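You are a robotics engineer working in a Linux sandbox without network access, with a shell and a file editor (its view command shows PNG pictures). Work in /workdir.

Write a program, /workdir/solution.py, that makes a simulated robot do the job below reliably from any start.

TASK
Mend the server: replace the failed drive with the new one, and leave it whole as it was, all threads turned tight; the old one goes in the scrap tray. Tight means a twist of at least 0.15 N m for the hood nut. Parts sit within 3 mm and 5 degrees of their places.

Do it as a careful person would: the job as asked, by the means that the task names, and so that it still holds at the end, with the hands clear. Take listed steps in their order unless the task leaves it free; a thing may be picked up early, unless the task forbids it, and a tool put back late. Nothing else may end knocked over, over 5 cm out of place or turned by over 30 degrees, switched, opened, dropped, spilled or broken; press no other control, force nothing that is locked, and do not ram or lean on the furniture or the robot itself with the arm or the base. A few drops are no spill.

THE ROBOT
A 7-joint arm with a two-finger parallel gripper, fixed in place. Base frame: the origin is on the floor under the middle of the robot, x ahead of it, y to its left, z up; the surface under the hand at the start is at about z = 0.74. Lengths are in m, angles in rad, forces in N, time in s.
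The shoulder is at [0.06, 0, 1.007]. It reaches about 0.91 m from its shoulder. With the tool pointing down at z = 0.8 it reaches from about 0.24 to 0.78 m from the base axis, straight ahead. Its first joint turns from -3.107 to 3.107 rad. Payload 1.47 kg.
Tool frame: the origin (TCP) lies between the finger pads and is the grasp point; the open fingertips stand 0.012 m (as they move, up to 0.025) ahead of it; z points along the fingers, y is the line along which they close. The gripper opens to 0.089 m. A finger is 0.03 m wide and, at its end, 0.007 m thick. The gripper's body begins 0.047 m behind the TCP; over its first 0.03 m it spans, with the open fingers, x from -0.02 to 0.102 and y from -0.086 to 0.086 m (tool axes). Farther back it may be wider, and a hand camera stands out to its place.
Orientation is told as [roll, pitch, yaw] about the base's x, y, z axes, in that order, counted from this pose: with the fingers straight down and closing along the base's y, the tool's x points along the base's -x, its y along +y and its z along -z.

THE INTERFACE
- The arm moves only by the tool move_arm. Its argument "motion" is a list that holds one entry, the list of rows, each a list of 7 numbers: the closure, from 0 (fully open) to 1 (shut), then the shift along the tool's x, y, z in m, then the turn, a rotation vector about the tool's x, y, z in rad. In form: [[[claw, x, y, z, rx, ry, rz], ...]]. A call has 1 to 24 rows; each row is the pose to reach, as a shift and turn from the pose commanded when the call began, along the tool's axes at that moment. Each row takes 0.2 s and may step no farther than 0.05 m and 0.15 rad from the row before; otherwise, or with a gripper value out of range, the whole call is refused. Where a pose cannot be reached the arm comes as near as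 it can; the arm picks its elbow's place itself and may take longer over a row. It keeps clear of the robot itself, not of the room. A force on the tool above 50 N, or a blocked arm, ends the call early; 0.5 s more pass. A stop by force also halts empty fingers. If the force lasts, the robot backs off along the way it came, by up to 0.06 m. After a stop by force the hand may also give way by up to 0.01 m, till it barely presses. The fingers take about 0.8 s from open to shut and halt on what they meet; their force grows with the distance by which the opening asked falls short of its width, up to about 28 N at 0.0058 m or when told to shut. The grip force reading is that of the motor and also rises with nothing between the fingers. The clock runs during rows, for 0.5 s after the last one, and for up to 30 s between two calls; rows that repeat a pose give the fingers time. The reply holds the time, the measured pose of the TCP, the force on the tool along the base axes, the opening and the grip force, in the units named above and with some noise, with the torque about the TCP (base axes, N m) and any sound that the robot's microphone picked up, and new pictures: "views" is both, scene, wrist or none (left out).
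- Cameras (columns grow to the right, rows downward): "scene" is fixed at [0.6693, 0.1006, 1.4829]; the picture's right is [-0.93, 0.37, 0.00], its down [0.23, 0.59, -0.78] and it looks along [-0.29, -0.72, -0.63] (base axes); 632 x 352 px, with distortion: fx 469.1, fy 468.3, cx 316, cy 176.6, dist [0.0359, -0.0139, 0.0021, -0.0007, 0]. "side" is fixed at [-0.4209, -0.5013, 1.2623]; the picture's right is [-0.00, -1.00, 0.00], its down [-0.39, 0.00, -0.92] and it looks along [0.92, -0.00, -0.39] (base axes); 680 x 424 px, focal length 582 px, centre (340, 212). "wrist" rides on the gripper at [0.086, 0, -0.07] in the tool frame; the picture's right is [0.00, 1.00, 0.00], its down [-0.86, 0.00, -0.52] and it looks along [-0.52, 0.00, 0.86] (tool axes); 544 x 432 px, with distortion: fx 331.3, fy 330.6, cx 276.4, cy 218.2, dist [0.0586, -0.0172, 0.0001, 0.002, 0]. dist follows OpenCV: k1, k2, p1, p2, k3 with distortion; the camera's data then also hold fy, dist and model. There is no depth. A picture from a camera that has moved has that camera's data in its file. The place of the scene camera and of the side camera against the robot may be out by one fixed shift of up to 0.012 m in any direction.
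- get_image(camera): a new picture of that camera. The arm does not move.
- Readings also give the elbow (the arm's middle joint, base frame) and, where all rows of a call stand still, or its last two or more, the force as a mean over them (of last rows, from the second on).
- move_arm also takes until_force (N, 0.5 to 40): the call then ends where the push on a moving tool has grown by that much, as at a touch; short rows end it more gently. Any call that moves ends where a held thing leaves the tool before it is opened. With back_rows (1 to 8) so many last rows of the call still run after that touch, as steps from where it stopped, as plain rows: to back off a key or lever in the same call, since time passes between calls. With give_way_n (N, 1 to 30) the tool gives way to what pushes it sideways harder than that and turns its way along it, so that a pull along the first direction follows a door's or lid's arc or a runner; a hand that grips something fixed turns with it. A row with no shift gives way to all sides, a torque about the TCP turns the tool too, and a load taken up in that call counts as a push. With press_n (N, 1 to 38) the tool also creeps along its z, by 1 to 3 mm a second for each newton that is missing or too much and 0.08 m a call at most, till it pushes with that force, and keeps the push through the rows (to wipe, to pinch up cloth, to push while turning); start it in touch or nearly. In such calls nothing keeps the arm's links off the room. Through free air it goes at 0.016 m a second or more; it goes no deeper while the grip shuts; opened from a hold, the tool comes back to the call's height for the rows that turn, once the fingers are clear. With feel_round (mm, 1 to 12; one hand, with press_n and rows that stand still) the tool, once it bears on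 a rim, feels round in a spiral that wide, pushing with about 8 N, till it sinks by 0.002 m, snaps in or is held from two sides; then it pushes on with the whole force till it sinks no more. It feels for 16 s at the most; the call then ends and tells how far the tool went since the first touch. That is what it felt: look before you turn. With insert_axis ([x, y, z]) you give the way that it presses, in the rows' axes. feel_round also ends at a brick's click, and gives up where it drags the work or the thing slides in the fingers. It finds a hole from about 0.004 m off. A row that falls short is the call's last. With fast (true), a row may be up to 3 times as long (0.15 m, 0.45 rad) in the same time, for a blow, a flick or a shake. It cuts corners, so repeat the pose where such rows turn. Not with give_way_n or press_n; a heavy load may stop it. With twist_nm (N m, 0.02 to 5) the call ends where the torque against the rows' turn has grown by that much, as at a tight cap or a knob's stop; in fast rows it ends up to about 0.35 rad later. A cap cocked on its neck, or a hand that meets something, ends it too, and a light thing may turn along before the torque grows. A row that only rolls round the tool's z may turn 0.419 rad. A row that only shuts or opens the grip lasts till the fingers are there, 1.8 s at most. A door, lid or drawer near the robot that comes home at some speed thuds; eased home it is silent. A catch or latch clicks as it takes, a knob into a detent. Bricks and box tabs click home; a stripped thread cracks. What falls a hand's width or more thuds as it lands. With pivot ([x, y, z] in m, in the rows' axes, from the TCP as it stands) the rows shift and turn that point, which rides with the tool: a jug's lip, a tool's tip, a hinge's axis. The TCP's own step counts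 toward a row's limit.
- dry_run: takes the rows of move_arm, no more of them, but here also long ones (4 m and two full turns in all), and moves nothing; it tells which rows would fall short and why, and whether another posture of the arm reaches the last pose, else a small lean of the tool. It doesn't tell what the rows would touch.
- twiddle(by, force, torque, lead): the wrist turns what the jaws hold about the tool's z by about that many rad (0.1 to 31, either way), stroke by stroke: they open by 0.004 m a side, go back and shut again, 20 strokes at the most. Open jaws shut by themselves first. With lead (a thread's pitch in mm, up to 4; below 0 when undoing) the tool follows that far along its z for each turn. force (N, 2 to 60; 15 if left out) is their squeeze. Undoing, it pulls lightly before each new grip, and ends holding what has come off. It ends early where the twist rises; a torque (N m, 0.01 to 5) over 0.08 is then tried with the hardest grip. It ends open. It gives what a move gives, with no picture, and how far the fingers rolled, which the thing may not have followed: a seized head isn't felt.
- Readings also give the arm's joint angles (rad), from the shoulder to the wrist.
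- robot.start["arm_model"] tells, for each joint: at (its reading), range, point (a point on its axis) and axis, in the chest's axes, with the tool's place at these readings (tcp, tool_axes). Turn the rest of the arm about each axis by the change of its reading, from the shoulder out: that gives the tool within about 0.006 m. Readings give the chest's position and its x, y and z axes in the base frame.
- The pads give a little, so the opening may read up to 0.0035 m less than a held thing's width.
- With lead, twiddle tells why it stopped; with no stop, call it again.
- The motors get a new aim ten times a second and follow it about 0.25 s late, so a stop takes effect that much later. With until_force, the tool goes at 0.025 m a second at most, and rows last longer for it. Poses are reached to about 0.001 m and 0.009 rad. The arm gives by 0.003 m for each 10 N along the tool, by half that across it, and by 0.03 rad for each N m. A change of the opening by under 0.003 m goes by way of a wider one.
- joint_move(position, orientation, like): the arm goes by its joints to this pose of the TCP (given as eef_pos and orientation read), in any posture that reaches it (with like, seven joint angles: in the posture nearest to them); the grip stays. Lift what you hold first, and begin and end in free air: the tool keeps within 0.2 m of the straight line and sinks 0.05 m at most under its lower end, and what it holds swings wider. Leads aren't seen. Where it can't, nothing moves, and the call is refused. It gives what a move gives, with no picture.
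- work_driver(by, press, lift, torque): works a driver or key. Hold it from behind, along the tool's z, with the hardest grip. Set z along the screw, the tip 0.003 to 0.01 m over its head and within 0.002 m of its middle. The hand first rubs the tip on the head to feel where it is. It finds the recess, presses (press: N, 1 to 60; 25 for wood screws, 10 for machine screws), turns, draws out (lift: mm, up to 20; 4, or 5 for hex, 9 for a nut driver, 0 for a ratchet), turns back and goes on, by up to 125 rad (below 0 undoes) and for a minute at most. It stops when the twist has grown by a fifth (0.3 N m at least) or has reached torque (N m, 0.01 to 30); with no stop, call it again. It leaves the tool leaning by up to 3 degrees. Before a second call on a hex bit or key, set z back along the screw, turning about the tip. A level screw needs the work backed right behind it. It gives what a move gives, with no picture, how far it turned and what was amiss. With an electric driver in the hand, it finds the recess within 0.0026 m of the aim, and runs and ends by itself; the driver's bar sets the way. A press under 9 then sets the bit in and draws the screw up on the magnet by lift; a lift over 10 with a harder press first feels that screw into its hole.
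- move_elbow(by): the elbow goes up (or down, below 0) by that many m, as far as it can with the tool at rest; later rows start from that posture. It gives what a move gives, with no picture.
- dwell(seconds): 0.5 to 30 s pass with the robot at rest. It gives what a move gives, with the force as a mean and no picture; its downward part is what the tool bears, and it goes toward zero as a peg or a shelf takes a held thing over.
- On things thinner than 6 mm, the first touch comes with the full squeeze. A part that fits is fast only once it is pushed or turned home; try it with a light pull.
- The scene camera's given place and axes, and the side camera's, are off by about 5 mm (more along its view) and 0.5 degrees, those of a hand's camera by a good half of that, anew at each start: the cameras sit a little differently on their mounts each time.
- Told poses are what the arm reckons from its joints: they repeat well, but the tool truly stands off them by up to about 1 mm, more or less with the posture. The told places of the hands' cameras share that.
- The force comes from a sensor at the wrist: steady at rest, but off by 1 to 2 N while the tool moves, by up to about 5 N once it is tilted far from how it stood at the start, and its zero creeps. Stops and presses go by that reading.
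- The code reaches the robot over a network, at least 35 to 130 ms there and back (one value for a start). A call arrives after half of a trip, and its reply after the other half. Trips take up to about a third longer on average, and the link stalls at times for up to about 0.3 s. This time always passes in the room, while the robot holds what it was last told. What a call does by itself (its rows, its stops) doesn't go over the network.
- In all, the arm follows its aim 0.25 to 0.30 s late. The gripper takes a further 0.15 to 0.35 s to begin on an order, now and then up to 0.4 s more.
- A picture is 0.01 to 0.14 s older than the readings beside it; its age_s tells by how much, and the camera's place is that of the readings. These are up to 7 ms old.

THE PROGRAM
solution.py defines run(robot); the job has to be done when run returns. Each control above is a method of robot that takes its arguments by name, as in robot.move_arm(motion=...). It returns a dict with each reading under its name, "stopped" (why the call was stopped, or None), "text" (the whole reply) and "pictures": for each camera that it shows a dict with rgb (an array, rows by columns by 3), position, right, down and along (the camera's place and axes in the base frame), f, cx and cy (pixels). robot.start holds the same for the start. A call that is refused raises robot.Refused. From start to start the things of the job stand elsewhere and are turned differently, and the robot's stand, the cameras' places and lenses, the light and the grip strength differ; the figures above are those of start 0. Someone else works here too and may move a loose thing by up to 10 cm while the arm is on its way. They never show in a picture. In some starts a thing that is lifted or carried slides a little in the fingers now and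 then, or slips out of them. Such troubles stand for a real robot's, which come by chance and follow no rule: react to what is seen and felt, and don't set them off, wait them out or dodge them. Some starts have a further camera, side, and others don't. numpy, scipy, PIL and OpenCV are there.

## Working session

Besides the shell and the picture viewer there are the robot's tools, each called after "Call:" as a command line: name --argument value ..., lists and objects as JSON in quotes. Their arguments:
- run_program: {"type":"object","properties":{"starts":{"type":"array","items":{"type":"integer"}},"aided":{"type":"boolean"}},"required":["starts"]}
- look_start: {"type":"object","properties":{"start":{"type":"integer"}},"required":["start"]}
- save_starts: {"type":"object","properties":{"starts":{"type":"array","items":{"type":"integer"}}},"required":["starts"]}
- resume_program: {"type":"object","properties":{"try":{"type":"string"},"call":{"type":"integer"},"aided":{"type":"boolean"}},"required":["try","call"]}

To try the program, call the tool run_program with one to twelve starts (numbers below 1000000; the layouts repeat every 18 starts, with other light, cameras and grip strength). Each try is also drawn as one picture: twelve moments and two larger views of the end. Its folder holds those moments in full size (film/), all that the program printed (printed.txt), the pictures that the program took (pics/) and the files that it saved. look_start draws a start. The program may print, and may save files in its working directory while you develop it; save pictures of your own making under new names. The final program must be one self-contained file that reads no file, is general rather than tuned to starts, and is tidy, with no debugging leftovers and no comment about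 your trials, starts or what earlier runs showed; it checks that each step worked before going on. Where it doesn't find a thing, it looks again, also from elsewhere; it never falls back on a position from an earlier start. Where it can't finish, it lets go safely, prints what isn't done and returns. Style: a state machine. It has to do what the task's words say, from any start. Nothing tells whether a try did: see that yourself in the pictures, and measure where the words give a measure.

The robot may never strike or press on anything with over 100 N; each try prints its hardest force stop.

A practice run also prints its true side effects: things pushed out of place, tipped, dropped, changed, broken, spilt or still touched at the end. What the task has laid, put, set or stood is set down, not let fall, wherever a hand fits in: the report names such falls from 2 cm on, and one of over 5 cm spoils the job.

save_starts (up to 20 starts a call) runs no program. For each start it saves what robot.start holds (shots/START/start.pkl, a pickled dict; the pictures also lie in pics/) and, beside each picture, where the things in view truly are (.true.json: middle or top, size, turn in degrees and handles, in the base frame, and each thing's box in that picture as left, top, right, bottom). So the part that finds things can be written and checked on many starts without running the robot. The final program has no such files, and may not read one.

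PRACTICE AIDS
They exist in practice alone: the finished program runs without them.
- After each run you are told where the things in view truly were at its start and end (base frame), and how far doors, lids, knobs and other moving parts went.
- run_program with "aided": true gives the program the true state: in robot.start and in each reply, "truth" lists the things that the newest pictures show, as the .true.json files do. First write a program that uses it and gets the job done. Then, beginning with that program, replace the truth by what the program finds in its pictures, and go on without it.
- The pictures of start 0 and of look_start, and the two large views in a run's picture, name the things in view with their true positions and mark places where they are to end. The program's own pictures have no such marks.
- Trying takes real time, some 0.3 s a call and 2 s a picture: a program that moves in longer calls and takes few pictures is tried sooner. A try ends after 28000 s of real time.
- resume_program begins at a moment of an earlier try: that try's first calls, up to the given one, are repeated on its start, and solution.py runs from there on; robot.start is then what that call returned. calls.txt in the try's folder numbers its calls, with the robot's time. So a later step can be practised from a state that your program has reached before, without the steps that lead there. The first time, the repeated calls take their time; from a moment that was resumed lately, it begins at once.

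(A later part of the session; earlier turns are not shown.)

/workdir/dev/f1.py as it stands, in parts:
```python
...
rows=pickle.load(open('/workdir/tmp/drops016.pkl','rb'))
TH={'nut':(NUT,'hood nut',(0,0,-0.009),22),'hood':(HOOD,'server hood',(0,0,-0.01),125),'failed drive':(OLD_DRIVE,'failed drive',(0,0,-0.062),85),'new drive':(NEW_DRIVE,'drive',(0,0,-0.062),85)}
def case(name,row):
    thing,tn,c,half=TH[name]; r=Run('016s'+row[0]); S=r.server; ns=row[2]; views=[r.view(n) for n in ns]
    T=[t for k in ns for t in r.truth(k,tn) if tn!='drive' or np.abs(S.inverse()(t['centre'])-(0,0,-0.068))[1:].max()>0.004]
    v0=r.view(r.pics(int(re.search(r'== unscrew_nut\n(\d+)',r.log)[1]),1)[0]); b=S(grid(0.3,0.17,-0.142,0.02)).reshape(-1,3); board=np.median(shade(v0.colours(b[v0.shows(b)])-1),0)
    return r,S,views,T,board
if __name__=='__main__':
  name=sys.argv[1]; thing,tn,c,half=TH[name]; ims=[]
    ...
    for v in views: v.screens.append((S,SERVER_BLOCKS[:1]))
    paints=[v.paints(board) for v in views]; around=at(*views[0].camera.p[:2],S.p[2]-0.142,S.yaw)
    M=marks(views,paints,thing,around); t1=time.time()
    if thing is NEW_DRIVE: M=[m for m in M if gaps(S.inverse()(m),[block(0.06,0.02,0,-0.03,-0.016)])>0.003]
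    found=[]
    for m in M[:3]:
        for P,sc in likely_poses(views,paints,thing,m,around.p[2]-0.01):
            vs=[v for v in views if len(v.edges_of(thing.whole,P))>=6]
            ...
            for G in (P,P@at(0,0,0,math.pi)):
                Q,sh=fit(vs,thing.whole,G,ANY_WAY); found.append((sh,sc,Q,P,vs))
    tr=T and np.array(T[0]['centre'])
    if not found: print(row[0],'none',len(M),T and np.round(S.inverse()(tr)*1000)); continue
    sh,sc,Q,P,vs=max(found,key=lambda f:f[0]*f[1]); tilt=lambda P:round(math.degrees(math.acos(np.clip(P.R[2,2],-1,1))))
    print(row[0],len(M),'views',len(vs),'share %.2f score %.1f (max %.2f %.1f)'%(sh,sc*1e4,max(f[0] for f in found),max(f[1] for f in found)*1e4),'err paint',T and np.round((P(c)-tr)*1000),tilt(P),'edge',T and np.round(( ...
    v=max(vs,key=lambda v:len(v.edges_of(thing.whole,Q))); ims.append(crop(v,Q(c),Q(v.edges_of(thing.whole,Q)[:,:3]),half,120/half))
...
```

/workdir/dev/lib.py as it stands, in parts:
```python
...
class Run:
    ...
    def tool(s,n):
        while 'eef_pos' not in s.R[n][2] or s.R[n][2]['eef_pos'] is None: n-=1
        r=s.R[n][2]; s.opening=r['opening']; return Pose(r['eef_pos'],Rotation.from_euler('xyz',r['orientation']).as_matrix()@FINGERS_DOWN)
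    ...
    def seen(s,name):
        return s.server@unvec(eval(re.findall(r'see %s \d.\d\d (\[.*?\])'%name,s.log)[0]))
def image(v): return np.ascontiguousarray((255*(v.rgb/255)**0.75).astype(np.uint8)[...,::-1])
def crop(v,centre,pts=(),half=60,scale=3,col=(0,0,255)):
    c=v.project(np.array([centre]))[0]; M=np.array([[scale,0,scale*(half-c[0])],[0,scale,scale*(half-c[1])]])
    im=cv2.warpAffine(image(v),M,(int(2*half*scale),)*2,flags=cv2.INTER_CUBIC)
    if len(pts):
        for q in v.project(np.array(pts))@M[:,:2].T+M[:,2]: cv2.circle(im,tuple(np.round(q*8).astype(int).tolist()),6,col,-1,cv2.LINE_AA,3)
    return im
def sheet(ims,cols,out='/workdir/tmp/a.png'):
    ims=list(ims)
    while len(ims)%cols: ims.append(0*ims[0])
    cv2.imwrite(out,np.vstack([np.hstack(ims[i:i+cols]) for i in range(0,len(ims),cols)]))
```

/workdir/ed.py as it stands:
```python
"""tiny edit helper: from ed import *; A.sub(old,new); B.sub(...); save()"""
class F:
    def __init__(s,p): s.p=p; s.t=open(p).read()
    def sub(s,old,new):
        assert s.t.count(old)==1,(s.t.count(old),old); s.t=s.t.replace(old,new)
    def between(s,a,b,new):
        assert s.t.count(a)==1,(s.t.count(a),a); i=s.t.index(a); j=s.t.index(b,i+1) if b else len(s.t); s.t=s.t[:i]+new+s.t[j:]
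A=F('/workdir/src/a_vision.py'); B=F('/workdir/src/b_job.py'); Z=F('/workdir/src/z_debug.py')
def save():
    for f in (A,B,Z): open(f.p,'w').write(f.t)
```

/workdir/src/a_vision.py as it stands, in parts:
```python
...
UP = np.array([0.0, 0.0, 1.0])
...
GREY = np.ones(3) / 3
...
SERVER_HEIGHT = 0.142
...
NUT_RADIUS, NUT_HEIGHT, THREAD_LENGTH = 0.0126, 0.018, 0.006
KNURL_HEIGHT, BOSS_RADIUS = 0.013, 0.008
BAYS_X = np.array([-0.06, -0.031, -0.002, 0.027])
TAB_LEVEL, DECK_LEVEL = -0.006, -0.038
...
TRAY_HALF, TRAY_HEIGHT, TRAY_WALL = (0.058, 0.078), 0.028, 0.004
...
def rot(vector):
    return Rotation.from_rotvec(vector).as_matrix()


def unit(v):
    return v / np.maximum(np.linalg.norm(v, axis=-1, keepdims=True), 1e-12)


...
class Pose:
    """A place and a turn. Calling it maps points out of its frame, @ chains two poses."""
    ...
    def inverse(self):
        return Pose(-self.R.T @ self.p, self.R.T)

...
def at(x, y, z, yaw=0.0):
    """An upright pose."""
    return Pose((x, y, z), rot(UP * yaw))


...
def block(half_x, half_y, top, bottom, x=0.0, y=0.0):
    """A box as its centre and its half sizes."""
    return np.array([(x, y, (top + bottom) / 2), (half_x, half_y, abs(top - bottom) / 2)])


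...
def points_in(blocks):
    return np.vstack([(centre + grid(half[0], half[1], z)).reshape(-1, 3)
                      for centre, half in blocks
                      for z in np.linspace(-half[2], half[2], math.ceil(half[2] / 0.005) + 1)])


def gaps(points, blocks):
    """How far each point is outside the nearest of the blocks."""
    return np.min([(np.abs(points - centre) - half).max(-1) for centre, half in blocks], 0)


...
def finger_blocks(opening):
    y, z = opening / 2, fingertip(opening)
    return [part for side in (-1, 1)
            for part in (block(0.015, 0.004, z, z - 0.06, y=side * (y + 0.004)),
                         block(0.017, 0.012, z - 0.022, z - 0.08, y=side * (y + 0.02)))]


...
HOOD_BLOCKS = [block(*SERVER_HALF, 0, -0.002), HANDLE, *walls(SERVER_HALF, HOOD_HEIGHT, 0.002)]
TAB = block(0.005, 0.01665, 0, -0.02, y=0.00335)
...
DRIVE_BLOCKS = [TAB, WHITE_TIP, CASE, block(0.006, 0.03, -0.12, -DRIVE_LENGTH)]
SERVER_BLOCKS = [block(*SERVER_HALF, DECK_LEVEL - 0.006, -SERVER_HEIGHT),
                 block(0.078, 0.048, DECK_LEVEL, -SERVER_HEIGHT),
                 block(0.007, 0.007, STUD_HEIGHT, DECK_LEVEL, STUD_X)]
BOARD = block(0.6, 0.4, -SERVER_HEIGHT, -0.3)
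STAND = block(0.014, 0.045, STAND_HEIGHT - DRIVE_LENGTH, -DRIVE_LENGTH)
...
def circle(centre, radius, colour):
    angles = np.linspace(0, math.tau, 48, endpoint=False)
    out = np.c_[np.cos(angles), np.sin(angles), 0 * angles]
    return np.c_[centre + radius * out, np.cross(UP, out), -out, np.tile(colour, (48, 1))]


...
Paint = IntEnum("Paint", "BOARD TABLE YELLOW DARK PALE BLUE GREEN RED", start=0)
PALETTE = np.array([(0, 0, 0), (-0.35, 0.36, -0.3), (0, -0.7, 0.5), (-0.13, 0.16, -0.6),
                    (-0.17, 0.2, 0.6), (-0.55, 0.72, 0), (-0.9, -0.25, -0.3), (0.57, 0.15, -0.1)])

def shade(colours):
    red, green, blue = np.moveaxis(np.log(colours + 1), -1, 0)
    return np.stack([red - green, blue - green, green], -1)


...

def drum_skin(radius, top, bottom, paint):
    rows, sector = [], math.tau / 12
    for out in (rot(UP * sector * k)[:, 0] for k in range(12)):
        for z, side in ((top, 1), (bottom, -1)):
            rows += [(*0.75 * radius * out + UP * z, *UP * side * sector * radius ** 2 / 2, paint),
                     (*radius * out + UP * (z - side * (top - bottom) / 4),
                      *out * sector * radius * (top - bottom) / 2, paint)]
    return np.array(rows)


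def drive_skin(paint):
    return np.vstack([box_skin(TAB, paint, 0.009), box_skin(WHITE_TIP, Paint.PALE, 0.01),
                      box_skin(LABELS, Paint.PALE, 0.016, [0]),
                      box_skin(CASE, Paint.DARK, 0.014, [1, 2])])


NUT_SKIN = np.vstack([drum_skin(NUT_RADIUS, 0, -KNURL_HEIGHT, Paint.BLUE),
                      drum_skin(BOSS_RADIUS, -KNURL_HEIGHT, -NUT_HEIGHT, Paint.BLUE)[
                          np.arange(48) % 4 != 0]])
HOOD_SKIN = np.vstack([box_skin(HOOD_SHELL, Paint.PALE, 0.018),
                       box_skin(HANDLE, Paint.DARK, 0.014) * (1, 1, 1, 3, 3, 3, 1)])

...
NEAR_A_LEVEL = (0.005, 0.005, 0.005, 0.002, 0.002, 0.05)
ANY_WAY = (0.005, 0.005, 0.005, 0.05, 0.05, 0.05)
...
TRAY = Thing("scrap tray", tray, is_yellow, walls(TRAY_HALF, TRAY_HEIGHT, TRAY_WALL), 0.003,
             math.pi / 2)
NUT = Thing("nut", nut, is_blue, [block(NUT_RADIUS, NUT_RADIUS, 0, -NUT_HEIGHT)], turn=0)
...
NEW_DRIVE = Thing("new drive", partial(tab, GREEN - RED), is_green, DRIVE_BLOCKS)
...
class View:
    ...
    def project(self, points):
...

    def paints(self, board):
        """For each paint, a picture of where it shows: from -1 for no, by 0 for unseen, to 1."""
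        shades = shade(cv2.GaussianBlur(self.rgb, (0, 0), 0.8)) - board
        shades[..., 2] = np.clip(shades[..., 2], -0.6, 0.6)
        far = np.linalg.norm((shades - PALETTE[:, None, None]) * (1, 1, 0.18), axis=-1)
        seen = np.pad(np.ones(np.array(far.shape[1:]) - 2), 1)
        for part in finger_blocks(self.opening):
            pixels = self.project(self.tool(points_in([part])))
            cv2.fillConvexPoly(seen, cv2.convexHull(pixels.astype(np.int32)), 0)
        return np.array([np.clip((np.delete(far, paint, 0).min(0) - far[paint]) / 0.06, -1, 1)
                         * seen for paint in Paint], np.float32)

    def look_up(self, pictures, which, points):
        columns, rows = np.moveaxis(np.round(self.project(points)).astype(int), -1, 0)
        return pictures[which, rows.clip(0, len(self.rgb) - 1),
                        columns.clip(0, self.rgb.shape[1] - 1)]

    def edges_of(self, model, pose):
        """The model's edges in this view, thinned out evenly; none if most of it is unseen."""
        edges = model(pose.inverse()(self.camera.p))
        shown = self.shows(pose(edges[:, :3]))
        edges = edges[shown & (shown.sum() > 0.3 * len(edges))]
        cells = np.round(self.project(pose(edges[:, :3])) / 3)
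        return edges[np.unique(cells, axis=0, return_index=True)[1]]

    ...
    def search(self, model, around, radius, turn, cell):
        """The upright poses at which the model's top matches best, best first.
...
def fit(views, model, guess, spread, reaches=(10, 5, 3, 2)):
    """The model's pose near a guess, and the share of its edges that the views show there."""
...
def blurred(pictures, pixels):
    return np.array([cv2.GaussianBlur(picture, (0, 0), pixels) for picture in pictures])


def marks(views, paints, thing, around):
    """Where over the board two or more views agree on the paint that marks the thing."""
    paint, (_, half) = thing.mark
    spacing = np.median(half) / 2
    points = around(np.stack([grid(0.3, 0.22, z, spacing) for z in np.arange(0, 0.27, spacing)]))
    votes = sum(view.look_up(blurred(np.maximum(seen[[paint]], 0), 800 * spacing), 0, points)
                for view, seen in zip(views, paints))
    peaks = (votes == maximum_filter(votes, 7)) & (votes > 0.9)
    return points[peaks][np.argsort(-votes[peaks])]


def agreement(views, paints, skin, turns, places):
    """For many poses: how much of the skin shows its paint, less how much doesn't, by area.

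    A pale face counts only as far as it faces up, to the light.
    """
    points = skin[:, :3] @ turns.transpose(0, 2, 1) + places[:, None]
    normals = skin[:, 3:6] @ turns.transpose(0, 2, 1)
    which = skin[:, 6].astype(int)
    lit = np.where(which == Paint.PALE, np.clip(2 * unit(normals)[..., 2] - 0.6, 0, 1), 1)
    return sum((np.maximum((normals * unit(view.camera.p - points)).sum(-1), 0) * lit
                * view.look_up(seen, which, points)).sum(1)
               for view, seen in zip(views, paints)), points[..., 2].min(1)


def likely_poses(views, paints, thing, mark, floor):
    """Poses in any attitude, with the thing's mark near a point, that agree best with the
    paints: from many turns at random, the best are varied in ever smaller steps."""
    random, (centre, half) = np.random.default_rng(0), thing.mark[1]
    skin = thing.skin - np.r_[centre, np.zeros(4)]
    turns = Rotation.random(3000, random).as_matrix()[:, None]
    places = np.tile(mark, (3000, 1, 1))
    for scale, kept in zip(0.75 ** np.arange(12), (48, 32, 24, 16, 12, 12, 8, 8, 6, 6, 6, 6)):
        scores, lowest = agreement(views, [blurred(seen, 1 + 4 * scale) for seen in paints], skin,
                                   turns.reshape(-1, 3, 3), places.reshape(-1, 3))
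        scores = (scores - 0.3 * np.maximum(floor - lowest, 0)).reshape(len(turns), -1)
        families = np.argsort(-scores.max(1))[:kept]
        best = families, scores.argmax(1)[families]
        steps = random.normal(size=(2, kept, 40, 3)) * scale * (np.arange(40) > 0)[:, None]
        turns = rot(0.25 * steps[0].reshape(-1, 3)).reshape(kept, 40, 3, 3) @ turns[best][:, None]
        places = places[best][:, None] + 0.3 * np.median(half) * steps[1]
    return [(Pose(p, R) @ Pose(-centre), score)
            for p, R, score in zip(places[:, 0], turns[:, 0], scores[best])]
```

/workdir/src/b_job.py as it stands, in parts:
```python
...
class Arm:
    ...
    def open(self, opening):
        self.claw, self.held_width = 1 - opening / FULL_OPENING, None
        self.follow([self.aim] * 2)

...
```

```bash
cd /workdir && python - <<'E'
from ed import *
A.sub("np.log(colours + 1)","np.log(colours + 8)")
A.between("PALETTE = np.array","\n\n\ndef shade","""PALETTE = np.array([(0, 0, 0), (-0.31, 0.32, -0.27), (0, -0.62, 0.47), (-0.12, 0.15, -0.55),
                    (-0.16, 0.19, 0.55), (-0.5, 0.67, 0), (-0.7, -0.18, -0.3), (0.53, 0.14, -0.1)])""")
A.sub("np.clip(shades[..., 2], -0.6, 0.6)","np.clip(shades[..., 2], -0.55, 0.55)")
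A.sub("def paints(self, board):","def paints(self, board, covers):")
A.sub("""        for part in finger_blocks(self.opening):
            pixels = self.project(self.tool(points_in([part])))
""","""        for pose, part in covers + [(self.tool, part) for part in finger_blocks(self.opening)]:
            pixels = self.project(pose(points_in([part])))
""")
A.between("def drum_skin","def drive_skin",'''def drum_skin(radius, top, bottom, paint):
    rim = circle((0, 0, 0), radius, GREY)[::3]
    return np.vstack([np.c_[rim[:, :3] + UP * z, 1e-5 * (UP * side - rim[:, 6:9]), [paint] * 16]
                      for z, side in ((top, 1), (bottom, -1))])


''')
A.between("NUT_SKIN =","HOOD_SKIN",'''NUT_SKIN = np.vstack([drum_skin(NUT_RADIUS - 0.001, -0.001, 0.001 - KNURL_HEIGHT, Paint.BLUE),
                      drum_skin(BOSS_RADIUS - 0.001, -0.001, 0.001 - NUT_HEIGHT, Paint.BLUE)])
''')
A.sub(" * (1, 1, 1, 3, 3, 3, 1)","")
A.between("def agreement(",None,'''def agreement(views, paints, skin, turns, places):
    """For many poses: how far each paint of the skin shows where it should, from -1 to 1.

    A pale face counts only as far as it faces up, to the light.
    """
    points = skin[:, :3] @ turns.transpose(0, 2, 1) + places[:, None]
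    normals = skin[:, 3:6] @ turns.transpose(0, 2, 1)
    which = skin[:, 6].astype(int)
    lit = np.where(which == Paint.PALE, np.clip(2 * unit(normals)[..., 2] - 0.6, 0, 1), 1)
    areas = np.array([np.maximum((normals * unit(view.camera.p - points)).sum(-1), 0) * lit
                      for view in views])
    shown = np.array([view.look_up(seen, which, points) for view, seen in zip(views, paints)])
    groups = which[:, None] == np.unique(which)
    return ((areas * shown).sum(0) @ groups / (areas.sum(0) @ groups + 1e-4)).mean(1)


def likely_poses(views, paints, thing, mark):
    """The poses with the thing's mark near a point that agree best with the paints, for each of
    its six sides up: of many turns at random, the best are varied in ever smaller steps."""
    random, (centre, half) = np.random.default_rng(0), thing.mark[1]
    skin = thing.skin - np.r_[centre, np.zeros(4)]
    turns = Rotation.random(3000, random).as_matrix()[:, None]
    places = np.tile(mark, (3000, 1, 1))
    sides = np.c_[turns[:, 0, 2], -turns[:, 0, 2]].argmax(1)
    for scale, kept in zip(0.72 ** np.arange(9), (8, 6, 4, 3, 3, 2, 2, 2, 2)):
        scores = agreement(views, [blurred(seen, 1 + 3 * scale) for seen in paints], skin,
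                           turns.reshape(-1, 3, 3), places.reshape(-1, 3)).reshape(len(turns), -1)
        ranks = np.argsort(-scores.max(1))
        chosen = np.concatenate([ranks[sides[ranks] == side][:kept] for side in range(6)])
        best, sides = (chosen, scores.argmax(1)[chosen]), sides[chosen]
        steps = random.normal(size=(2, len(chosen), 30, 3)) * scale * (np.arange(30) > 0)[:, None]
        turns = rot(0.15 * steps[0].reshape(-1, 3)).reshape(-1, 30, 3, 3) @ turns[best][:, None]
        places = places[best][:, None] + 0.25 * np.median(half) * steps[1]
    return [(Pose(p, R) @ Pose(-centre), score)
            for p, R, score in zip(places[:, 0], turns[:, 0], scores[best])]
''')
save()
t=open('dev/f1.py').read()
t=t.replace("paints=[v.paints(board) for v in views]","bay=min(BAYS_X,key=lambda x:abs(x-float(re.search(r'take failed drive \\[(-?[\\d.]+)',r.log)[1])/1000)); covers=[(S@at(x,0,TAB_LEVEL),TAB+[(0,0,0),(.003,.003,.003)]) for x in BAYS_X if x!=bay and thing is NEW_DRIVE]; paints=[v.paints(board,covers) for v in views]")
t=t.replace("    if thing is NEW_DRIVE: M=[m for m in M if gaps(S.inverse()(m),[block(0.06,0.02,0,-0.03,-0.016)])>0.003]\n","")
t=t.replace("thing,m,around.p[2]-0.01)","thing,m)").replace("M[:3]","M[:2]")
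t=t.replace("Q,sh=fit(vs,thing.whole,G,ANY_WAY); found.append((sh,sc,Q,P,vs))","Q,sh=fit(vs,thing.whole,G,ANY_WAY); sc=agreement(vs,[paints[views.index(v)] for v in vs],thing.skin,Q.R[None],Q.p[None])[0]; found.append((sh,sc,Q,P,vs))")
t=t.replace("f[0]*f[1]","f[0]+0.5*f[1]").replace("sc*1e4","sc").replace("max(f[1] for f in found)*1e4","max(f[1] for f in found)").replace("score %.1f (max %.2f %.1f)","score %.2f (max %.2f %.2f)").replace("'err paint',T and np.round((P(c)-tr)*1000),tilt(P),","")
open('dev/f1.py','w').write(t)
E
cat > dev/all.sh <<'E'
(python dev/f1.py nut > tmp/o1.txt 2>&1; python dev/f1.py "new drive" >> tmp/o1.txt 2>&1) & (python dev/f1.py hood > tmp/o2.txt 2>&1; python dev/f1.py "failed drive" >> tmp/o2.txt 2>&1); wait; cat tmp/o1.txt tmp/o2.txt
E
OMP_NUM_THREADS=1 sh dev/all.sh
```

```text
19 9 views 4 share 0.49 score 0.65 (max 0.49 0.76) edge [ 3.1 -2.  -2.3] 125 true 90 t 0.6 3.6
20 7 views 4 share 0.73 score 0.58 (max 0.73 0.70) edge [ 0.1 -1.7  0.4] 129 true 180 t 0.5 3.6
21 11 views 4 share 0.56 score 0.59 (max 0.57 0.68) edge [ 4.8  1.7 -0.7] 134 true 90 t 0.5 3.0
22 14 views 4 share 0.45 score 0.67 (max 0.47 0.70) edge [ 1.1 -1.  -1.1] 47 true 90 t 0.5 3.2
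23 7 views 4 share 0.68 score 0.57 (max 0.68 0.63) edge [ 1.  -2.8  2. ] 134 true 180 t 0.5 3.6
24 none 0 [ 431.  447. -878.]
25 16 views 3 share 0.48 score 0.65 (max 0.48 0.78) edge [ 0.1 -4.4 -1. ] 135 true 90 t 0.5 3.1
26 none 0 [ 212. -323. -881.]
27 14 views 4 share 0.52 score 0.56 (max 0.52 0.79) edge [-4.8  0.8 -4.5] 126 true 90 t 0.5 3.5
28 14 views 4 share 0.76 score 0.64 (max 0.77 0.74) edge [ 2.7 -1.5  7.9] 127 true 0 t 0.5 3.6
29 13 views 4 share 0.73 score 0.69 (max 0.73 0.75) edge [-1.9  0.1  5.9] 120 true 0 t 0.5 3.5
34 14 views 4 share 0.71 score 0.74 (max 0.71 0.84) edge [ 2.  -1.4  5.1] 114 true 0 t 0.5 3.4
19 12 views 4 share 0.63 score 0.46 (max 0.63 0.46) edge [-1.3  0.4 -2.5] 1 true 0 t 0.5 5.4
20 8 views 3 share 0.92 score 0.40 (max 0.92 0.66) edge [ 0.8  0.2 -0.3] 62 true 60 t 0.5 5.1
21 10 views 4 share 0.68 score 0.41 (max 0.68 0.41) edge [-0.1 -0.1 -1.3] 0 true 0 t 0.5 5.4
22 15 views 4 share 0.64 score 0.46 (max 0.64 0.46) edge [] 3 true [] t 0.5 4.6
23 none 0 [ 142.  128. -105.]
24 623 views 4 share 0.83 score 0.36 (max 0.83 0.36) edge [ 0.7 -0.1 -0.1] 57 true 56 t 0.6 5.4
25 20 views 4 share 0.38 score 0.22 (max 0.38 0.27) edge [ 2.6  1.2 -3.7] 3 true 0 t 0.5 3.3
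26 10 views 4 share 0.83 score 0.72 (max 0.83 0.72) edge [ 0.6 -0.7 -1. ] 92 true 92 t 0.5 5.6
27 11 views 3 share 0.77 score 0.54 (max 0.77 0.54) edge [-0.2 -1.5 -0.9] 90 true 91 t 0.6 4.6
28 13 views 3 share 0.81 score 0.67 (max 0.81 0.67) edge [ 1.  -0.   2.3] 80 true 80 t 0.7 5.6
29 11 views 4 share 0.76 score 0.43 (max 0.76 0.43) edge [0.4 1.6 0.1] 6 true 6 t 0.6 6.1
34 none 0 [  91.  124. -104.]
19 4 views 4 share 0.41 score 0.67 (max 0.41 0.75) edge [-3.8 -2.  29.4] 128 true 0 t 0.5 5.1
20 8 views 4 share 0.88 score 0.61 (max 0.88 0.69) edge [0.4 1.  0.6] 37 true 37 t 0.4 4.8
21 1 views 4 share 0.93 score 0.85 (max 0.93 0.85) edge [0.2 1.  0.4] 0 true 0 t 0.4 2.6
22 5 views 4 share 0.96 score 0.85 (max 0.96 0.85) edge [-0.1 -0.5  1.1] 0 true 0 t 0.4 5.2
23 5 views 4 share 0.79 score 0.81 (max 0.79 0.83) edge [-0.2 -0.5  1.8] 3 true 4 t 0.5 4.0
24 2 views 4 share 0.96 score 0.82 (max 0.96 0.82) edge [0.1 0.3 0.8] 6 true 6 t 0.4 4.3
25 4 views 4 share 1.00 score 0.86 (max 1.00 0.86) edge [-0.5  0.   0.8] 0 true 0 t 0.4 4.2
26 3 views 3 share 0.30 score 0.19 (max 0.37 0.45) edge [-18.3   9.1   5.9] 91 true 6 t 0.4 3.2
27 3 views 4 share 0.47 score 0.38 (max 0.47 0.60) edge [-21.7 -34.5 -43.6] 113 true 180 t 0.4 4.5
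28 2 views 3 share 0.42 score 0.58 (max 0.45 0.58) edge [ -4.9 -41.6 -36.5] 116 true 180 t 0.4 4.4
29 1 views 3 share 0.39 score 0.37 (max 0.39 0.56) edge [ -6.7 -50.1 -34.2] 112 true 180 t 0.4 2.0
34 2 views 4 share 0.28 score 0.82 (max 0.32 0.82) edge [ 3.6  0.5 11. ] 22 true 4 t 0.4 3.6
19 22 views 4 share 0.87 score 0.41 (max 0.87 0.46) edge [1.3 0.2 0.6] 91 true 90 t 0.4 5.4
20 22 views 4 share 0.88 score 0.35 (max 0.88 0.35) edge [0.3 0.5 0.3] 91 true 90 t 0.5 5.2
21 17 views 4 share 0.86 score 0.67 (max 0.87 0.69) edge [1.1 0.3 0.4] 90 true 90 t 0.5 5.2
22 14 views 4 share 0.83 score 0.64 (max 0.83 0.64) edge [0.1 0.  1.3] 90 true 90 t 0.4 5.3
23 12 views 4 share 0.61 score 0.46 (max 0.61 0.46) edge [-0.2 -1.9  1.4] 1 true 0 t 0.5 5.7
24 24 views 4 share 0.81 score 0.39 (max 0.81 0.40) edge [ 0.6 -0.1 -0.6] 77 true 75 t 0.7 5.9
25 11 views 2 share 0.80 score 0.33 (max 0.80 0.33) edge [-0.2 -0.3 -1.1] 88 true 86 t 0.5 4.5
26 26 views 4 share 0.85 score 0.37 (max 0.85 0.37) edge [ 0.3  0.2 -0.5] 79 true 79 t 0.7 6.3
27 16 views 4 share 0.77 score 0.70 (max 0.77 0.70) edge [ 0.  -1.   0.2] 81 true 80 t 0.6 6.2
28 12 views 4 share 0.84 score 0.51 (max 0.84 0.51) edge [ 0.6 -0.5  1.4] 76 true 75 t 0.6 6.8
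29 14 views 4 share 0.67 score 0.45 (max 0.67 0.45) edge [2.2 1.3 0.7] 2 true 0 t 0.6 4.8
34 17 views 4 share 0.54 score 0.40 (max 0.62 0.45) edge [ 3.6 -0.1  0.6] 3 true 0 t 0.5 3.9
```

```bash
cd /workdir && python - <<'E'
from ed import *
A.sub("    return ((areas * shown).sum(0) @ groups / (areas.sum(0) @ groups + 1e-4)).mean(1)",
"    whole = len(views) * np.linalg.norm(skin[:, 3:6], axis=1) @ groups\n    return ((areas * shown).sum(0) @ groups / (areas.sum(0) @ groups + CW * whole)).mean(1)")
A.sub("BOARD = block(0.6, 0.4, -SERVER_HEIGHT, -0.3)","BENCH = [block(0.42, 0.178, -SERVER_HEIGHT, -0.3, y=-0.02), block(0.7, 0.4, -0.15, -0.3)]\nCW = 0.2")
save()
t=open('dev/f1.py').read()
t=t[:t.index("if __name__")]+'''
def obstacles(r,S,thing,bay):
    o=[(S,SERVER_BLOCKS+BENCH),(r.seen('scrap tray'),TRAY.blocks+[block(*TRAY_HALF,-0.024,-0.028)])]+[(S@at(x,0,TAB_LEVEL),DRIVE_BLOCKS) for x in BAYS_X if x!=bay]
    if thing is NUT: o.append((S,HOOD_BLOCKS))
    if thing is not NEW_DRIVE: o.append((r.seen('new drive'),[STAND]))
    return o
NUT_ATT=[Pose((0,0,0),rot((0,a,0))) for a in (0,math.pi)]+[at(0,0,0,k*math.pi/6)@Pose((0,0,0),rot((0,math.pi/2,0))) for k in range(12)]
if __name__=='__main__':
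  name=sys.argv[1]; thing,tn,c,half=TH[name]; ims=[]
  for row in rows[name]:
    r,S,views,T,board=case(name,row); t0=time.time()
    bay=min(BAYS_X,key=lambda x:abs(x-float(re.search(r'take failed drive \\[(-?[\\d.]+)',r.log)[1])/1000)); covers=[(S@at(x,0,TAB_LEVEL),TAB+[(0,0,0),(.003,.003,.003)]) for x in BAYS_X if x!=bay and thing is NEW_DRIVE]
    O=obstacles(r,S,thing,bay)
    for v in views: v.screens+=[(S,SERVER_BLOCKS[:1])]+O[2:]
    paints=[v.paints(board,covers) for v in views]; around=at(*views[0].camera.p[:2],S.p[2]-0.142,S.yaw)
    M=marks(views,paints,thing,around); t1=time.time()
    found=[]; pts=points_in(thing.blocks)
    for m in M[:1]:
        if thing is NUT: G=[Pose(m)@a@Pose((0,0,0.008)) for a in NUT_ATT]
        else: G=[P@at(0,0,0,k) for P,sc in likely_poses(views,paints,thing,m) for k in (0,math.pi)]
        for P in G:
            vs=[v for v in views if len(v.edges_of(thing.whole,P))>=6]
            if len(vs)<2: continue
            Q,sh=fit(vs,thing.whole,P,(.005,.005,.005,.03,.002,.002) if thing is NUT and abs(P.R[2,2])<.5 else NEAR_A_LEVEL if thing is NUT else ANY_WAY)
            gap=min(gaps((o.inverse()@Q)(pts),b).min() for o,b in O)
            found.append((sh-30*min(abs(gap),0.01),sh,gap,Q,vs))
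    tr=T and np.array(T[0]['centre'])
    if not found: print(row[0],'none',len(M),T and np.round(S.inverse()(tr)*1000)); continue
    _,sh,gap,Q,vs=max(found,key=lambda f:f[0]); tilt=lambda P:round(math.degrees(math.acos(np.clip(P.R[2,2],-1,1))))
    oth=max([f for f in found if np.abs(f[3].R[:,2]-Q.R[:,2]).max()>0.3] or [(0,0,0,Q)],key=lambda f:f[0])
    print(row[0],len(M),'v',len(vs),'share %.2f gap %.1f'%(sh,gap*1000),T and np.round((Q(c)-tr)*1000,1),tilt(Q),'true',T and T[0].get('tilt'),'other %.2f %.2f %d'%(oth[0],oth[1],tilt(oth[3])))
    v=max(vs,key=lambda v:len(v.edges_of(thing.whole,Q))); ims.append(crop(v,Q(c),Q(v.edges_of(thing.whole,Q)[:,:3]),half,120/half))
  sheet(ims,6,'/workdir/tmp/f_%s.png'%name[:3])
'''
open('dev/f1.py','w').write(t)
E
OMP_NUM_THREADS=1 sh dev/all.sh
```

```text
19 9 v 4 share 0.68 gap -1.3 [-0.1  0.3 -0.7] 90 true 90 other 0.41 0.43 180
20 7 v 4 share 0.99 gap 0.3 [0.2 0.6 0.1] 180 true 180 other 0.82 0.93 0
21 11 v 4 share 0.60 gap 1.2 [ 0.3 -0.1 -0.9] 90 true 90 other 0.39 0.41 90
22 14 v 4 share 0.74 gap 0.6 [-0.2  0.7  0.1] 90 true 90 other 0.45 0.48 90
23 7 v 4 share 0.90 gap 0.4 [ 0.2 -0.6  1.8] 180 true 180 other 0.76 0.88 0
24 none 0 [ 431.  447. -878.]
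25 16 v 3 share 0.74 gap 0.5 [-0.2  0.4 -0.4] 90 true 90 other 0.51 0.52 180
26 none 0 [ 212. -323. -881.]
27 14 v 4 share 0.63 gap -0.4 [-0.4 -0.6 -1.3] 90 true 90 other 0.44 0.47 90
28 14 v 4 share 0.90 gap 1.0 [ 1.3 -0.2  2.7] 0 true 0 other 0.64 0.83 180
29 13 v 4 share 0.92 gap 0.5 [0.1 0.5 0.5] 0 true 0 other 0.68 0.86 180
34 14 v 4 share 0.84 gap -0.6 [ 0.3  0.1 -0.8] 0 true 0 other 0.60 0.74 180
19 12 v 4 share 0.62 gap -1.4 [-1.3  0.4 -2.7] 1 true 0 other -0.01 0.20 113
20 8 v 3 share 0.90 gap 0.0 [ 0.7  0.2 -0.2] 61 true 60 other 0.47 0.53 96
21 10 v 4 share 0.17 gap 1.8 [-2.9 38.5 83. ] 138 true 0 other 0.02 0.32 77
22 15 v 4 share 0.20 gap 4.8 [] 163 true [] other -0.00 0.27 175
23 none 0 [ 142.  128. -105.]
24 623 v 4 share 0.82 gap 0.9 [ 0.8 -0.1 -0.1] 57 true 56 other 0.00 0.00 57
25 20 v 4 share 0.38 gap -3.6 [-2.4  6.9 -2. ] 7 true 0 other 0.16 0.17 50
26 10 v 4 share 0.82 gap -0.6 [ 0.6 -0.7 -1.1] 92 true 92 other 0.00 0.00 92
27 11 v 3 share 0.77 gap -1.3 [-0.2 -1.5 -0.9] 90 true 91 other -0.08 0.22 135
28 13 v 3 share 0.81 gap 0.0 [ 1.  -0.   2.3] 79 true 80 other 0.42 0.46 90
29 11 v 4 share 0.76 gap 10.4 [0.5 1.6 0.1] 6 true 6 other -0.13 0.17 95
34 none 0 [  91.  124. -104.]
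19 4 v 4 share 0.31 gap -5.7 [-4.2 -0.4 29.6] 139 true 0 other 0.10 0.23 70
20 8 v 4 share 0.30 gap -60.7 [ -53.8 -147.6  -85.5] 82 true 37 other -0.03 0.27 76
21 1 v 4 share 0.93 gap 0.6 [0.2 1.  0.4] 0 true 0 other 0.31 0.61 88
22 5 v 4 share 0.96 gap -2.9 [-0.1 -0.5  1.1] 0 true 0 other 0.70 1.00 180
23 5 v 4 share 0.78 gap 1.1 [-0.2 -0.5  1.8] 3 true 4 other 0.06 0.30 144
24 2 v 4 share 0.96 gap 0.0 [0.1 0.3 0.8] 6 true 6 other 0.14 0.32 144
25 4 v 4 share 1.00 gap -0.0 [-0.5 -0.   0.7] 0 true 0 other 0.70 1.00 180
26 3 v 3 share 0.30 gap -27.5 [13.4 23.4 19.9] 100 true 6 other -0.10 0.20 99
27 3 v 3 share 0.33 gap -60.2 [-277.  -339.5  -16.6] 82 true 180 other -0.13 0.17 84
28 2 v 4 share 0.28 gap -79.0 [-256.6 -270.6  -21.2] 95 true 180 other -0.08 0.22 62
29 1 v 3 share 0.50 gap -78.9 [-22.9 -30.1 -39.6] 115 true 180 other 0.01 0.31 20
34 2 v 4 share 0.86 gap 1.3 [ 0.8 -0.2  1.2] 4 true 4 other 0.59 0.89 176
19 22 v 4 share 0.87 gap 0.5 [1.3 0.2 0.7] 91 true 90 other 0.10 0.11 123
20 22 v 4 share 0.88 gap -1.9 [0.3 0.5 0.3] 91 true 90 other 0.00 0.00 91
21 17 v 4 share 0.87 gap 0.5 [1.1 0.3 0.1] 90 true 90 other 0.09 0.10 160
22 14 v 4 share 0.83 gap -0.1 [0.2 0.  1.3] 90 true 90 other 0.09 0.16 158
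23 12 v 4 share 0.60 gap -47.2 [-0.4 -1.9  1.4] 1 true 0 other 0.15 0.37 174
24 24 v 4 share 0.81 gap -1.3 [ 0.6 -0.1 -0.6] 77 true 75 other 0.07 0.10 153
25 11 v 2 share 0.80 gap -1.3 [-0.3 -0.  -1.9] 86 true 86 other -0.12 0.18 74
26 26 v 4 share 0.85 gap -0.5 [ 0.3  0.2 -0.5] 79 true 79 other 0.00 0.00 79
27 16 v 4 share 0.77 gap -1.9 [ 0.  -1.   0.2] 81 true 80 other 0.00 0.00 81
28 12 v 4 share 0.84 gap -1.8 [ 0.6 -0.5  1.4] 76 true 75 other -0.16 0.14 136
29 14 v 4 share 0.66 gap -47.0 [2.4 1.1 0.7] 2 true 0 other 0.18 0.24 167
34 17 v 4 share 0.67 gap -47.0 [ 3.3 -0.8  0.6] 3 true 0 other 0.20 0.21 137
```

```bash
cd /workdir && cat > dev/f2.py <<'E'
import sys; sys.argv=['x']; __name__='x'
exec(open('/workdir/dev/f1.py').read())
COL=np.array([(90,120,150),(140,110,80),(0,220,240),(40,40,40),(240,240,240),(255,80,0),(0,200,0),(0,0,255)],np.uint8)
ims=[]
for name,i,k in (('hood',0,0),('hood',7,0),('hood',8,1),('hood',1,3),('new drive',5,0),('new drive',2,2)):
    row=rows[name][i]; r,S,views,T,board=case(name,row); thing=TH[name][0]
    paints=[v.paints(board,[]) for v in views]; around=at(*views[0].camera.p[:2],S.p[2]-0.142,S.yaw); M=marks(views,paints,thing,around)
    print(name,row[0],np.round(S.inverse()(M[:5])*1000).tolist())
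    v=views[k]; im=COL[paints[k].argmax(0)]; im[paints[k].max(0)<=0]=(128,0,128)
    ims+=[cv2.resize(image(v),None,fx=.65,fy=.65,interpolation=cv2.INTER_AREA),cv2.resize(im,None,fx=.65,fy=.65,interpolation=cv2.INTER_AREA)]
sheet(ims,4)
E
python dev/f2.py
```

```text
hood 19 [[52.0, 26.0, -12.0], [-48.0, 26.0, 14.0], [27.0, -146.0, -142.0], [77.0, 197.0, -64.0]]
hood 26 [[-69.0, -21.0, 14.0], [81.0, 53.0, -64.0], [-144.0, 175.0, 118.0]]
hood 27 [[198.0, -26.0, -90.0], [-252.0, -50.0, -142.0], [23.0, 170.0, -142.0]]
hood 20 [[125.0, 38.0, -64.0], [-100.0, -11.0, -12.0], [-0.0, -11.0, 40.0], [300.0, -85.0, -116.0], [-75.0, 135.0, 14.0]]
new drive 24 [[190.0, 32.0, -72.0], [-65.0, 12.0, -32.0], [-30.0, 12.0, -22.0], [25.0, -3.0, -27.0], [-105.0, -3.0, -127.0]]
new drive 21 [[-62.0, 15.0, -27.0], [-27.0, -5.0, -12.0], [-32.0, 15.0, -27.0], [-42.0, -0.0, 18.0], [108.0, 30.0, -37.0]]
```

View /workdir/tmp/a.png

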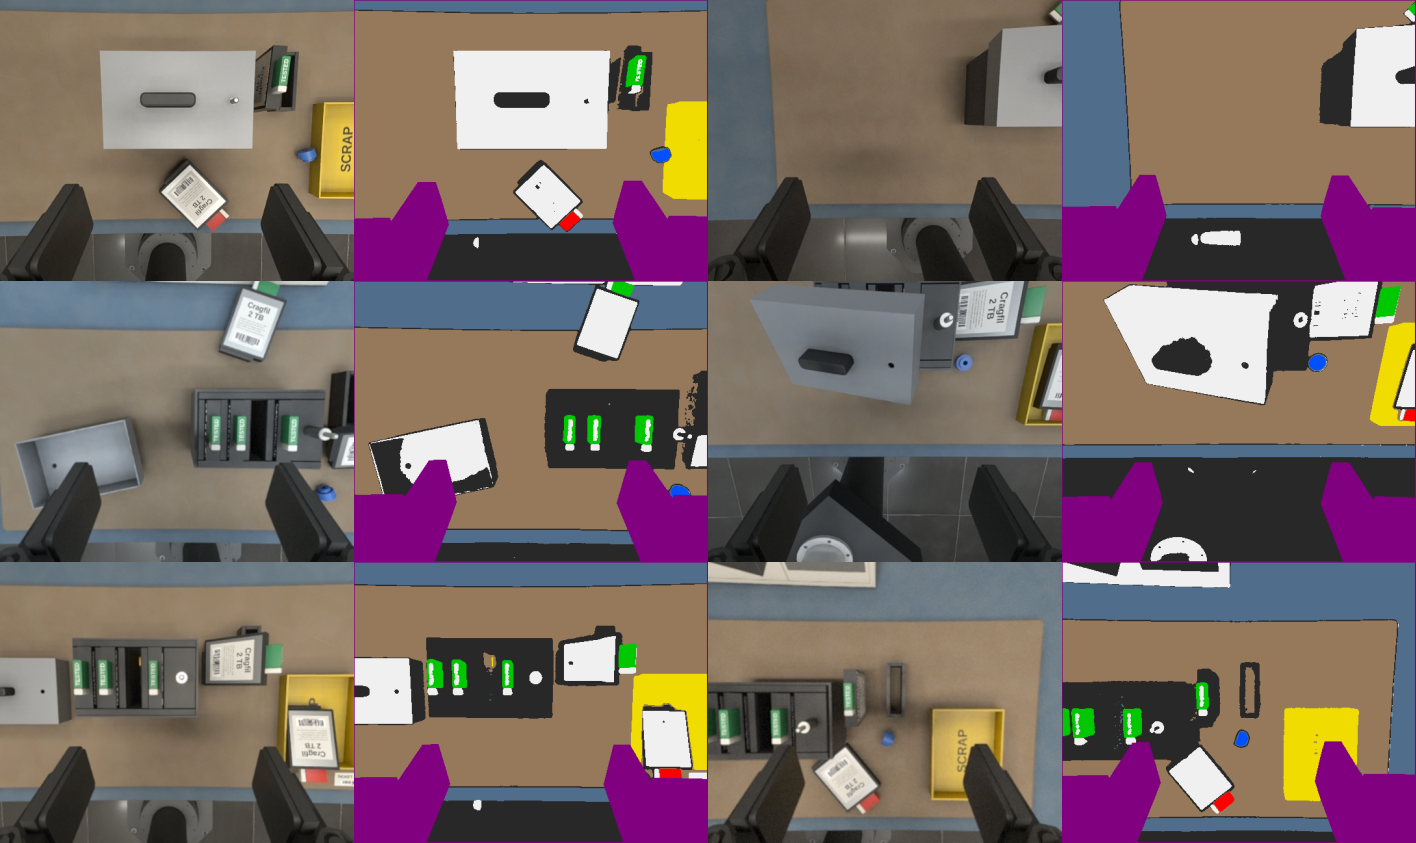

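```bash
cd /workdir && python - <<'E'
from ed import *
A.sub("800 * spacing), 0, points)","1500 * spacing), 0, points)")
A.sub("(votes > 0.9)","(votes > 0.15 * len(views))")
A.sub("    places = np.tile(mark, (3000, 1, 1))\n","    places = mark + np.median(half) * (0.2, 0.2, 0.6) * random.normal(size=(3000, 1, 3))\n")
A.sub("KNURL_HEIGHT, BOSS_RADIUS = 0.013, 0.008","KNURL_HEIGHT, BOSS_RADIUS = 0.012, 0.008")
save()
t=open('dev/f1.py').read()
t=t.replace("    for m in M[:1]:","    if T and len(M): M=sorted(M[:5],key=lambda m:np.linalg.norm(m-T[0]['centre'])); print('mark',np.round((M[0]-T[0]['centre'])*1000),end=' ')\n    for m in M[:1]:")
open('dev/f1.py','w').write(t)
E
export OMP_NUM_THREADS=1; python dev/f1.py nut > tmp/o1.txt & python dev/f1.py hood; wait; cat tmp/o1.txt
```

```text
mark [-19. -18.  24.] mark [2. 3. 7.] 19 5 v 4 share 0.70 gap -1.2 [-0.3  0.5  0.2] 90 true 90 other 0.46 0.47 180
mark [0. 1. 6.] 20 5 v 4 share 0.99 gap 1.1 [0.2 0.6 0.9] 180 true 180 other 0.82 0.93 0
mark [ 1. -0.  0.] 21 5 v 4 share 0.58 gap 1.3 [ 0.4 -0.1 -0.8] 90 true 90 other 0.41 0.46 90
mark [-1.  0.  7.] 22 5 v 4 share 0.70 gap 1.2 [-0.3  0.8  0.7] 90 true 90 other 0.46 0.51 90
mark [-5. -2. 12.] 23 5 v 4 share 0.95 gap 1.2 [ 0.2 -0.6  2.6] 180 true 180 other 0.78 0.90 0
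24 none 0 [ 431.  447. -878.]
mark [-3.  0.  6.] 25 5 v 3 share 0.73 gap 0.7 [-0.2  0.6 -0.2] 90 true 90 other 0.54 0.54 180
26 none 0 [ 212. -323. -881.]
mark [-3. -1.  1.] 27 5 v 4 share 0.58 gap 0.3 [-0.4 -0.7 -0.6] 90 true 90 other 0.40 0.41 90
mark [ 1. -0.  8.] 28 5 v 4 share 0.91 gap 1.1 [ 1.3 -0.2  2.8] 0 true 0 other 0.63 0.86 180
mark [-0.  3. 11.] 29 5 v 4 share 0.93 gap 0.5 [0.1 0.5 0.5] 0 true 0 other 0.64 0.85 180
mark [ 1. -0.  6.] 34 5 v 4 share 0.85 gap -0.0 [ 0.4  0.1 -0.2] 0 true 0 other 0.56 0.74 180Traceback (most recent call last):
  File "/workdir/dev/f1.py", line 31, in <module>
    else: G=[P@at(0,0,0,k) for P,sc in likely_poses(views,paints,thing,m) for k in (0,math.pi)]
                                       ~~~~~~~~~~~~^^^^^^^^^^^^^^^^^^^^^^
  File "<string>", line 646, in likely_poses
TypeError: can't multiply sequence by non-int of type 'numpy.float64'
```

```bash
cd /workdir && python - <<'E'
from ed import *
A.sub("places = mark + np.median(half) * (0.2, 0.2, 0.6) * random.normal(size=(3000, 1, 3))","places = mark + random.normal(size=(3000, 1, 3)) * (0.2, 0.2, 0.6) * np.median(half)")
save()
E
export OMP_NUM_THREADS=1; python dev/f1.py hood; python -c "
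import cv2,numpy as np
cv2.imwrite('tmp/a.png',np.vstack([cv2.imread('tmp/f_nut.png')[:240],cv2.imread('tmp/f_hoo.png')]))"
```

```text
mark [-19. -18.  24.] 19 5 v 4 share 0.92 gap -2.6 [-0.6  0.4  0.2] 0 true 0 other 0.20 0.36 143
mark [ 32. -30. 135.] 20 5 v 4 share 0.09 gap -4.4 [ -6.  -73.   48.9] 129 true 37 other -0.08 0.14 106
mark [-2. -4. 19.] 21 1 v 4 share 0.95 gap 0.8 [0.1 1.  0.4] 0 true 0 other 0.28 0.35 155
mark [-32. -35.  -1.] 22 5 v 4 share 0.96 gap -2.9 [-0.1 -0.5  1.1] 0 true 0 other 0.70 1.00 180
mark [-24. -27.  -3.] 23 2 v 4 share 0.79 gap 0.9 [-0.2 -0.5  1.7] 3 true 4 other 0.12 0.29 157
mark [-29. -28.  17.] 24 3 v 4 share 0.96 gap 0.0 [0.1 0.3 0.8] 6 true 6 other 0.04 0.21 133
mark [ -2. -14.  20.] 25 4 v 4 share 1.00 gap -0.1 [-0.5  0.   0.7] 0 true 0 other 0.70 1.00 180
mark [-64. -69.  -9.] 26 2 v 2 share 0.91 gap -1.1 [ 0.8 -0.6  1.8] 7 true 6 other -0.11 0.19 151
mark [ 6. -8. -6.] 27 3 v 2 share 0.25 gap -19.7 [40.6 13.2 45.1] 83 true 180 other -0.12 0.18 121
mark [ 17.  24. -29.] 28 2 v 2 share 0.15 gap 3.4 [32.   4.3 54.7] 75 true 180 other -0.07 0.23 85
mark [19. -3. -5.] 29 1 v 2 share 0.22 gap -53.6 [23.3 -7.8 16.6] 78 true 180 other -0.12 0.18 117
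mark [-16. -36.  22.] 34 2 v 4 share 0.86 gap 1.2 [ 0.8 -0.2  1.2] 4 true 4 other 0.59 0.89 176Traceback (most recent call last):
  File "<string>", line 3, in <module>
    cv2.imwrite('tmp/a.png',np.vstack([cv2.imread('tmp/f_nut.png')[:240],cv2.imread('tmp/f_hoo.png')]))
                            ~~~~~~~~~^^^^^^^^^^^^^^^^^^^^^^^^^^^^^^^^^^^^^^^^^^^^^^^^^^^^^^^^^^^^^^^^^
    return _nx.concatenate(arrs, 0, dtype=dtype, casting=casting)
           ~~~~~~~~~~~~~~~^^^^^^^^^^^^^^^^^^^^^^^^^^^^^^^^^^^^^^^
ValueError: all the input array dimensions except for the concatenation axis must match exactly, but along dimension 1, the array at index 0 has size 1434 and the array at index 1 has size 1440
```

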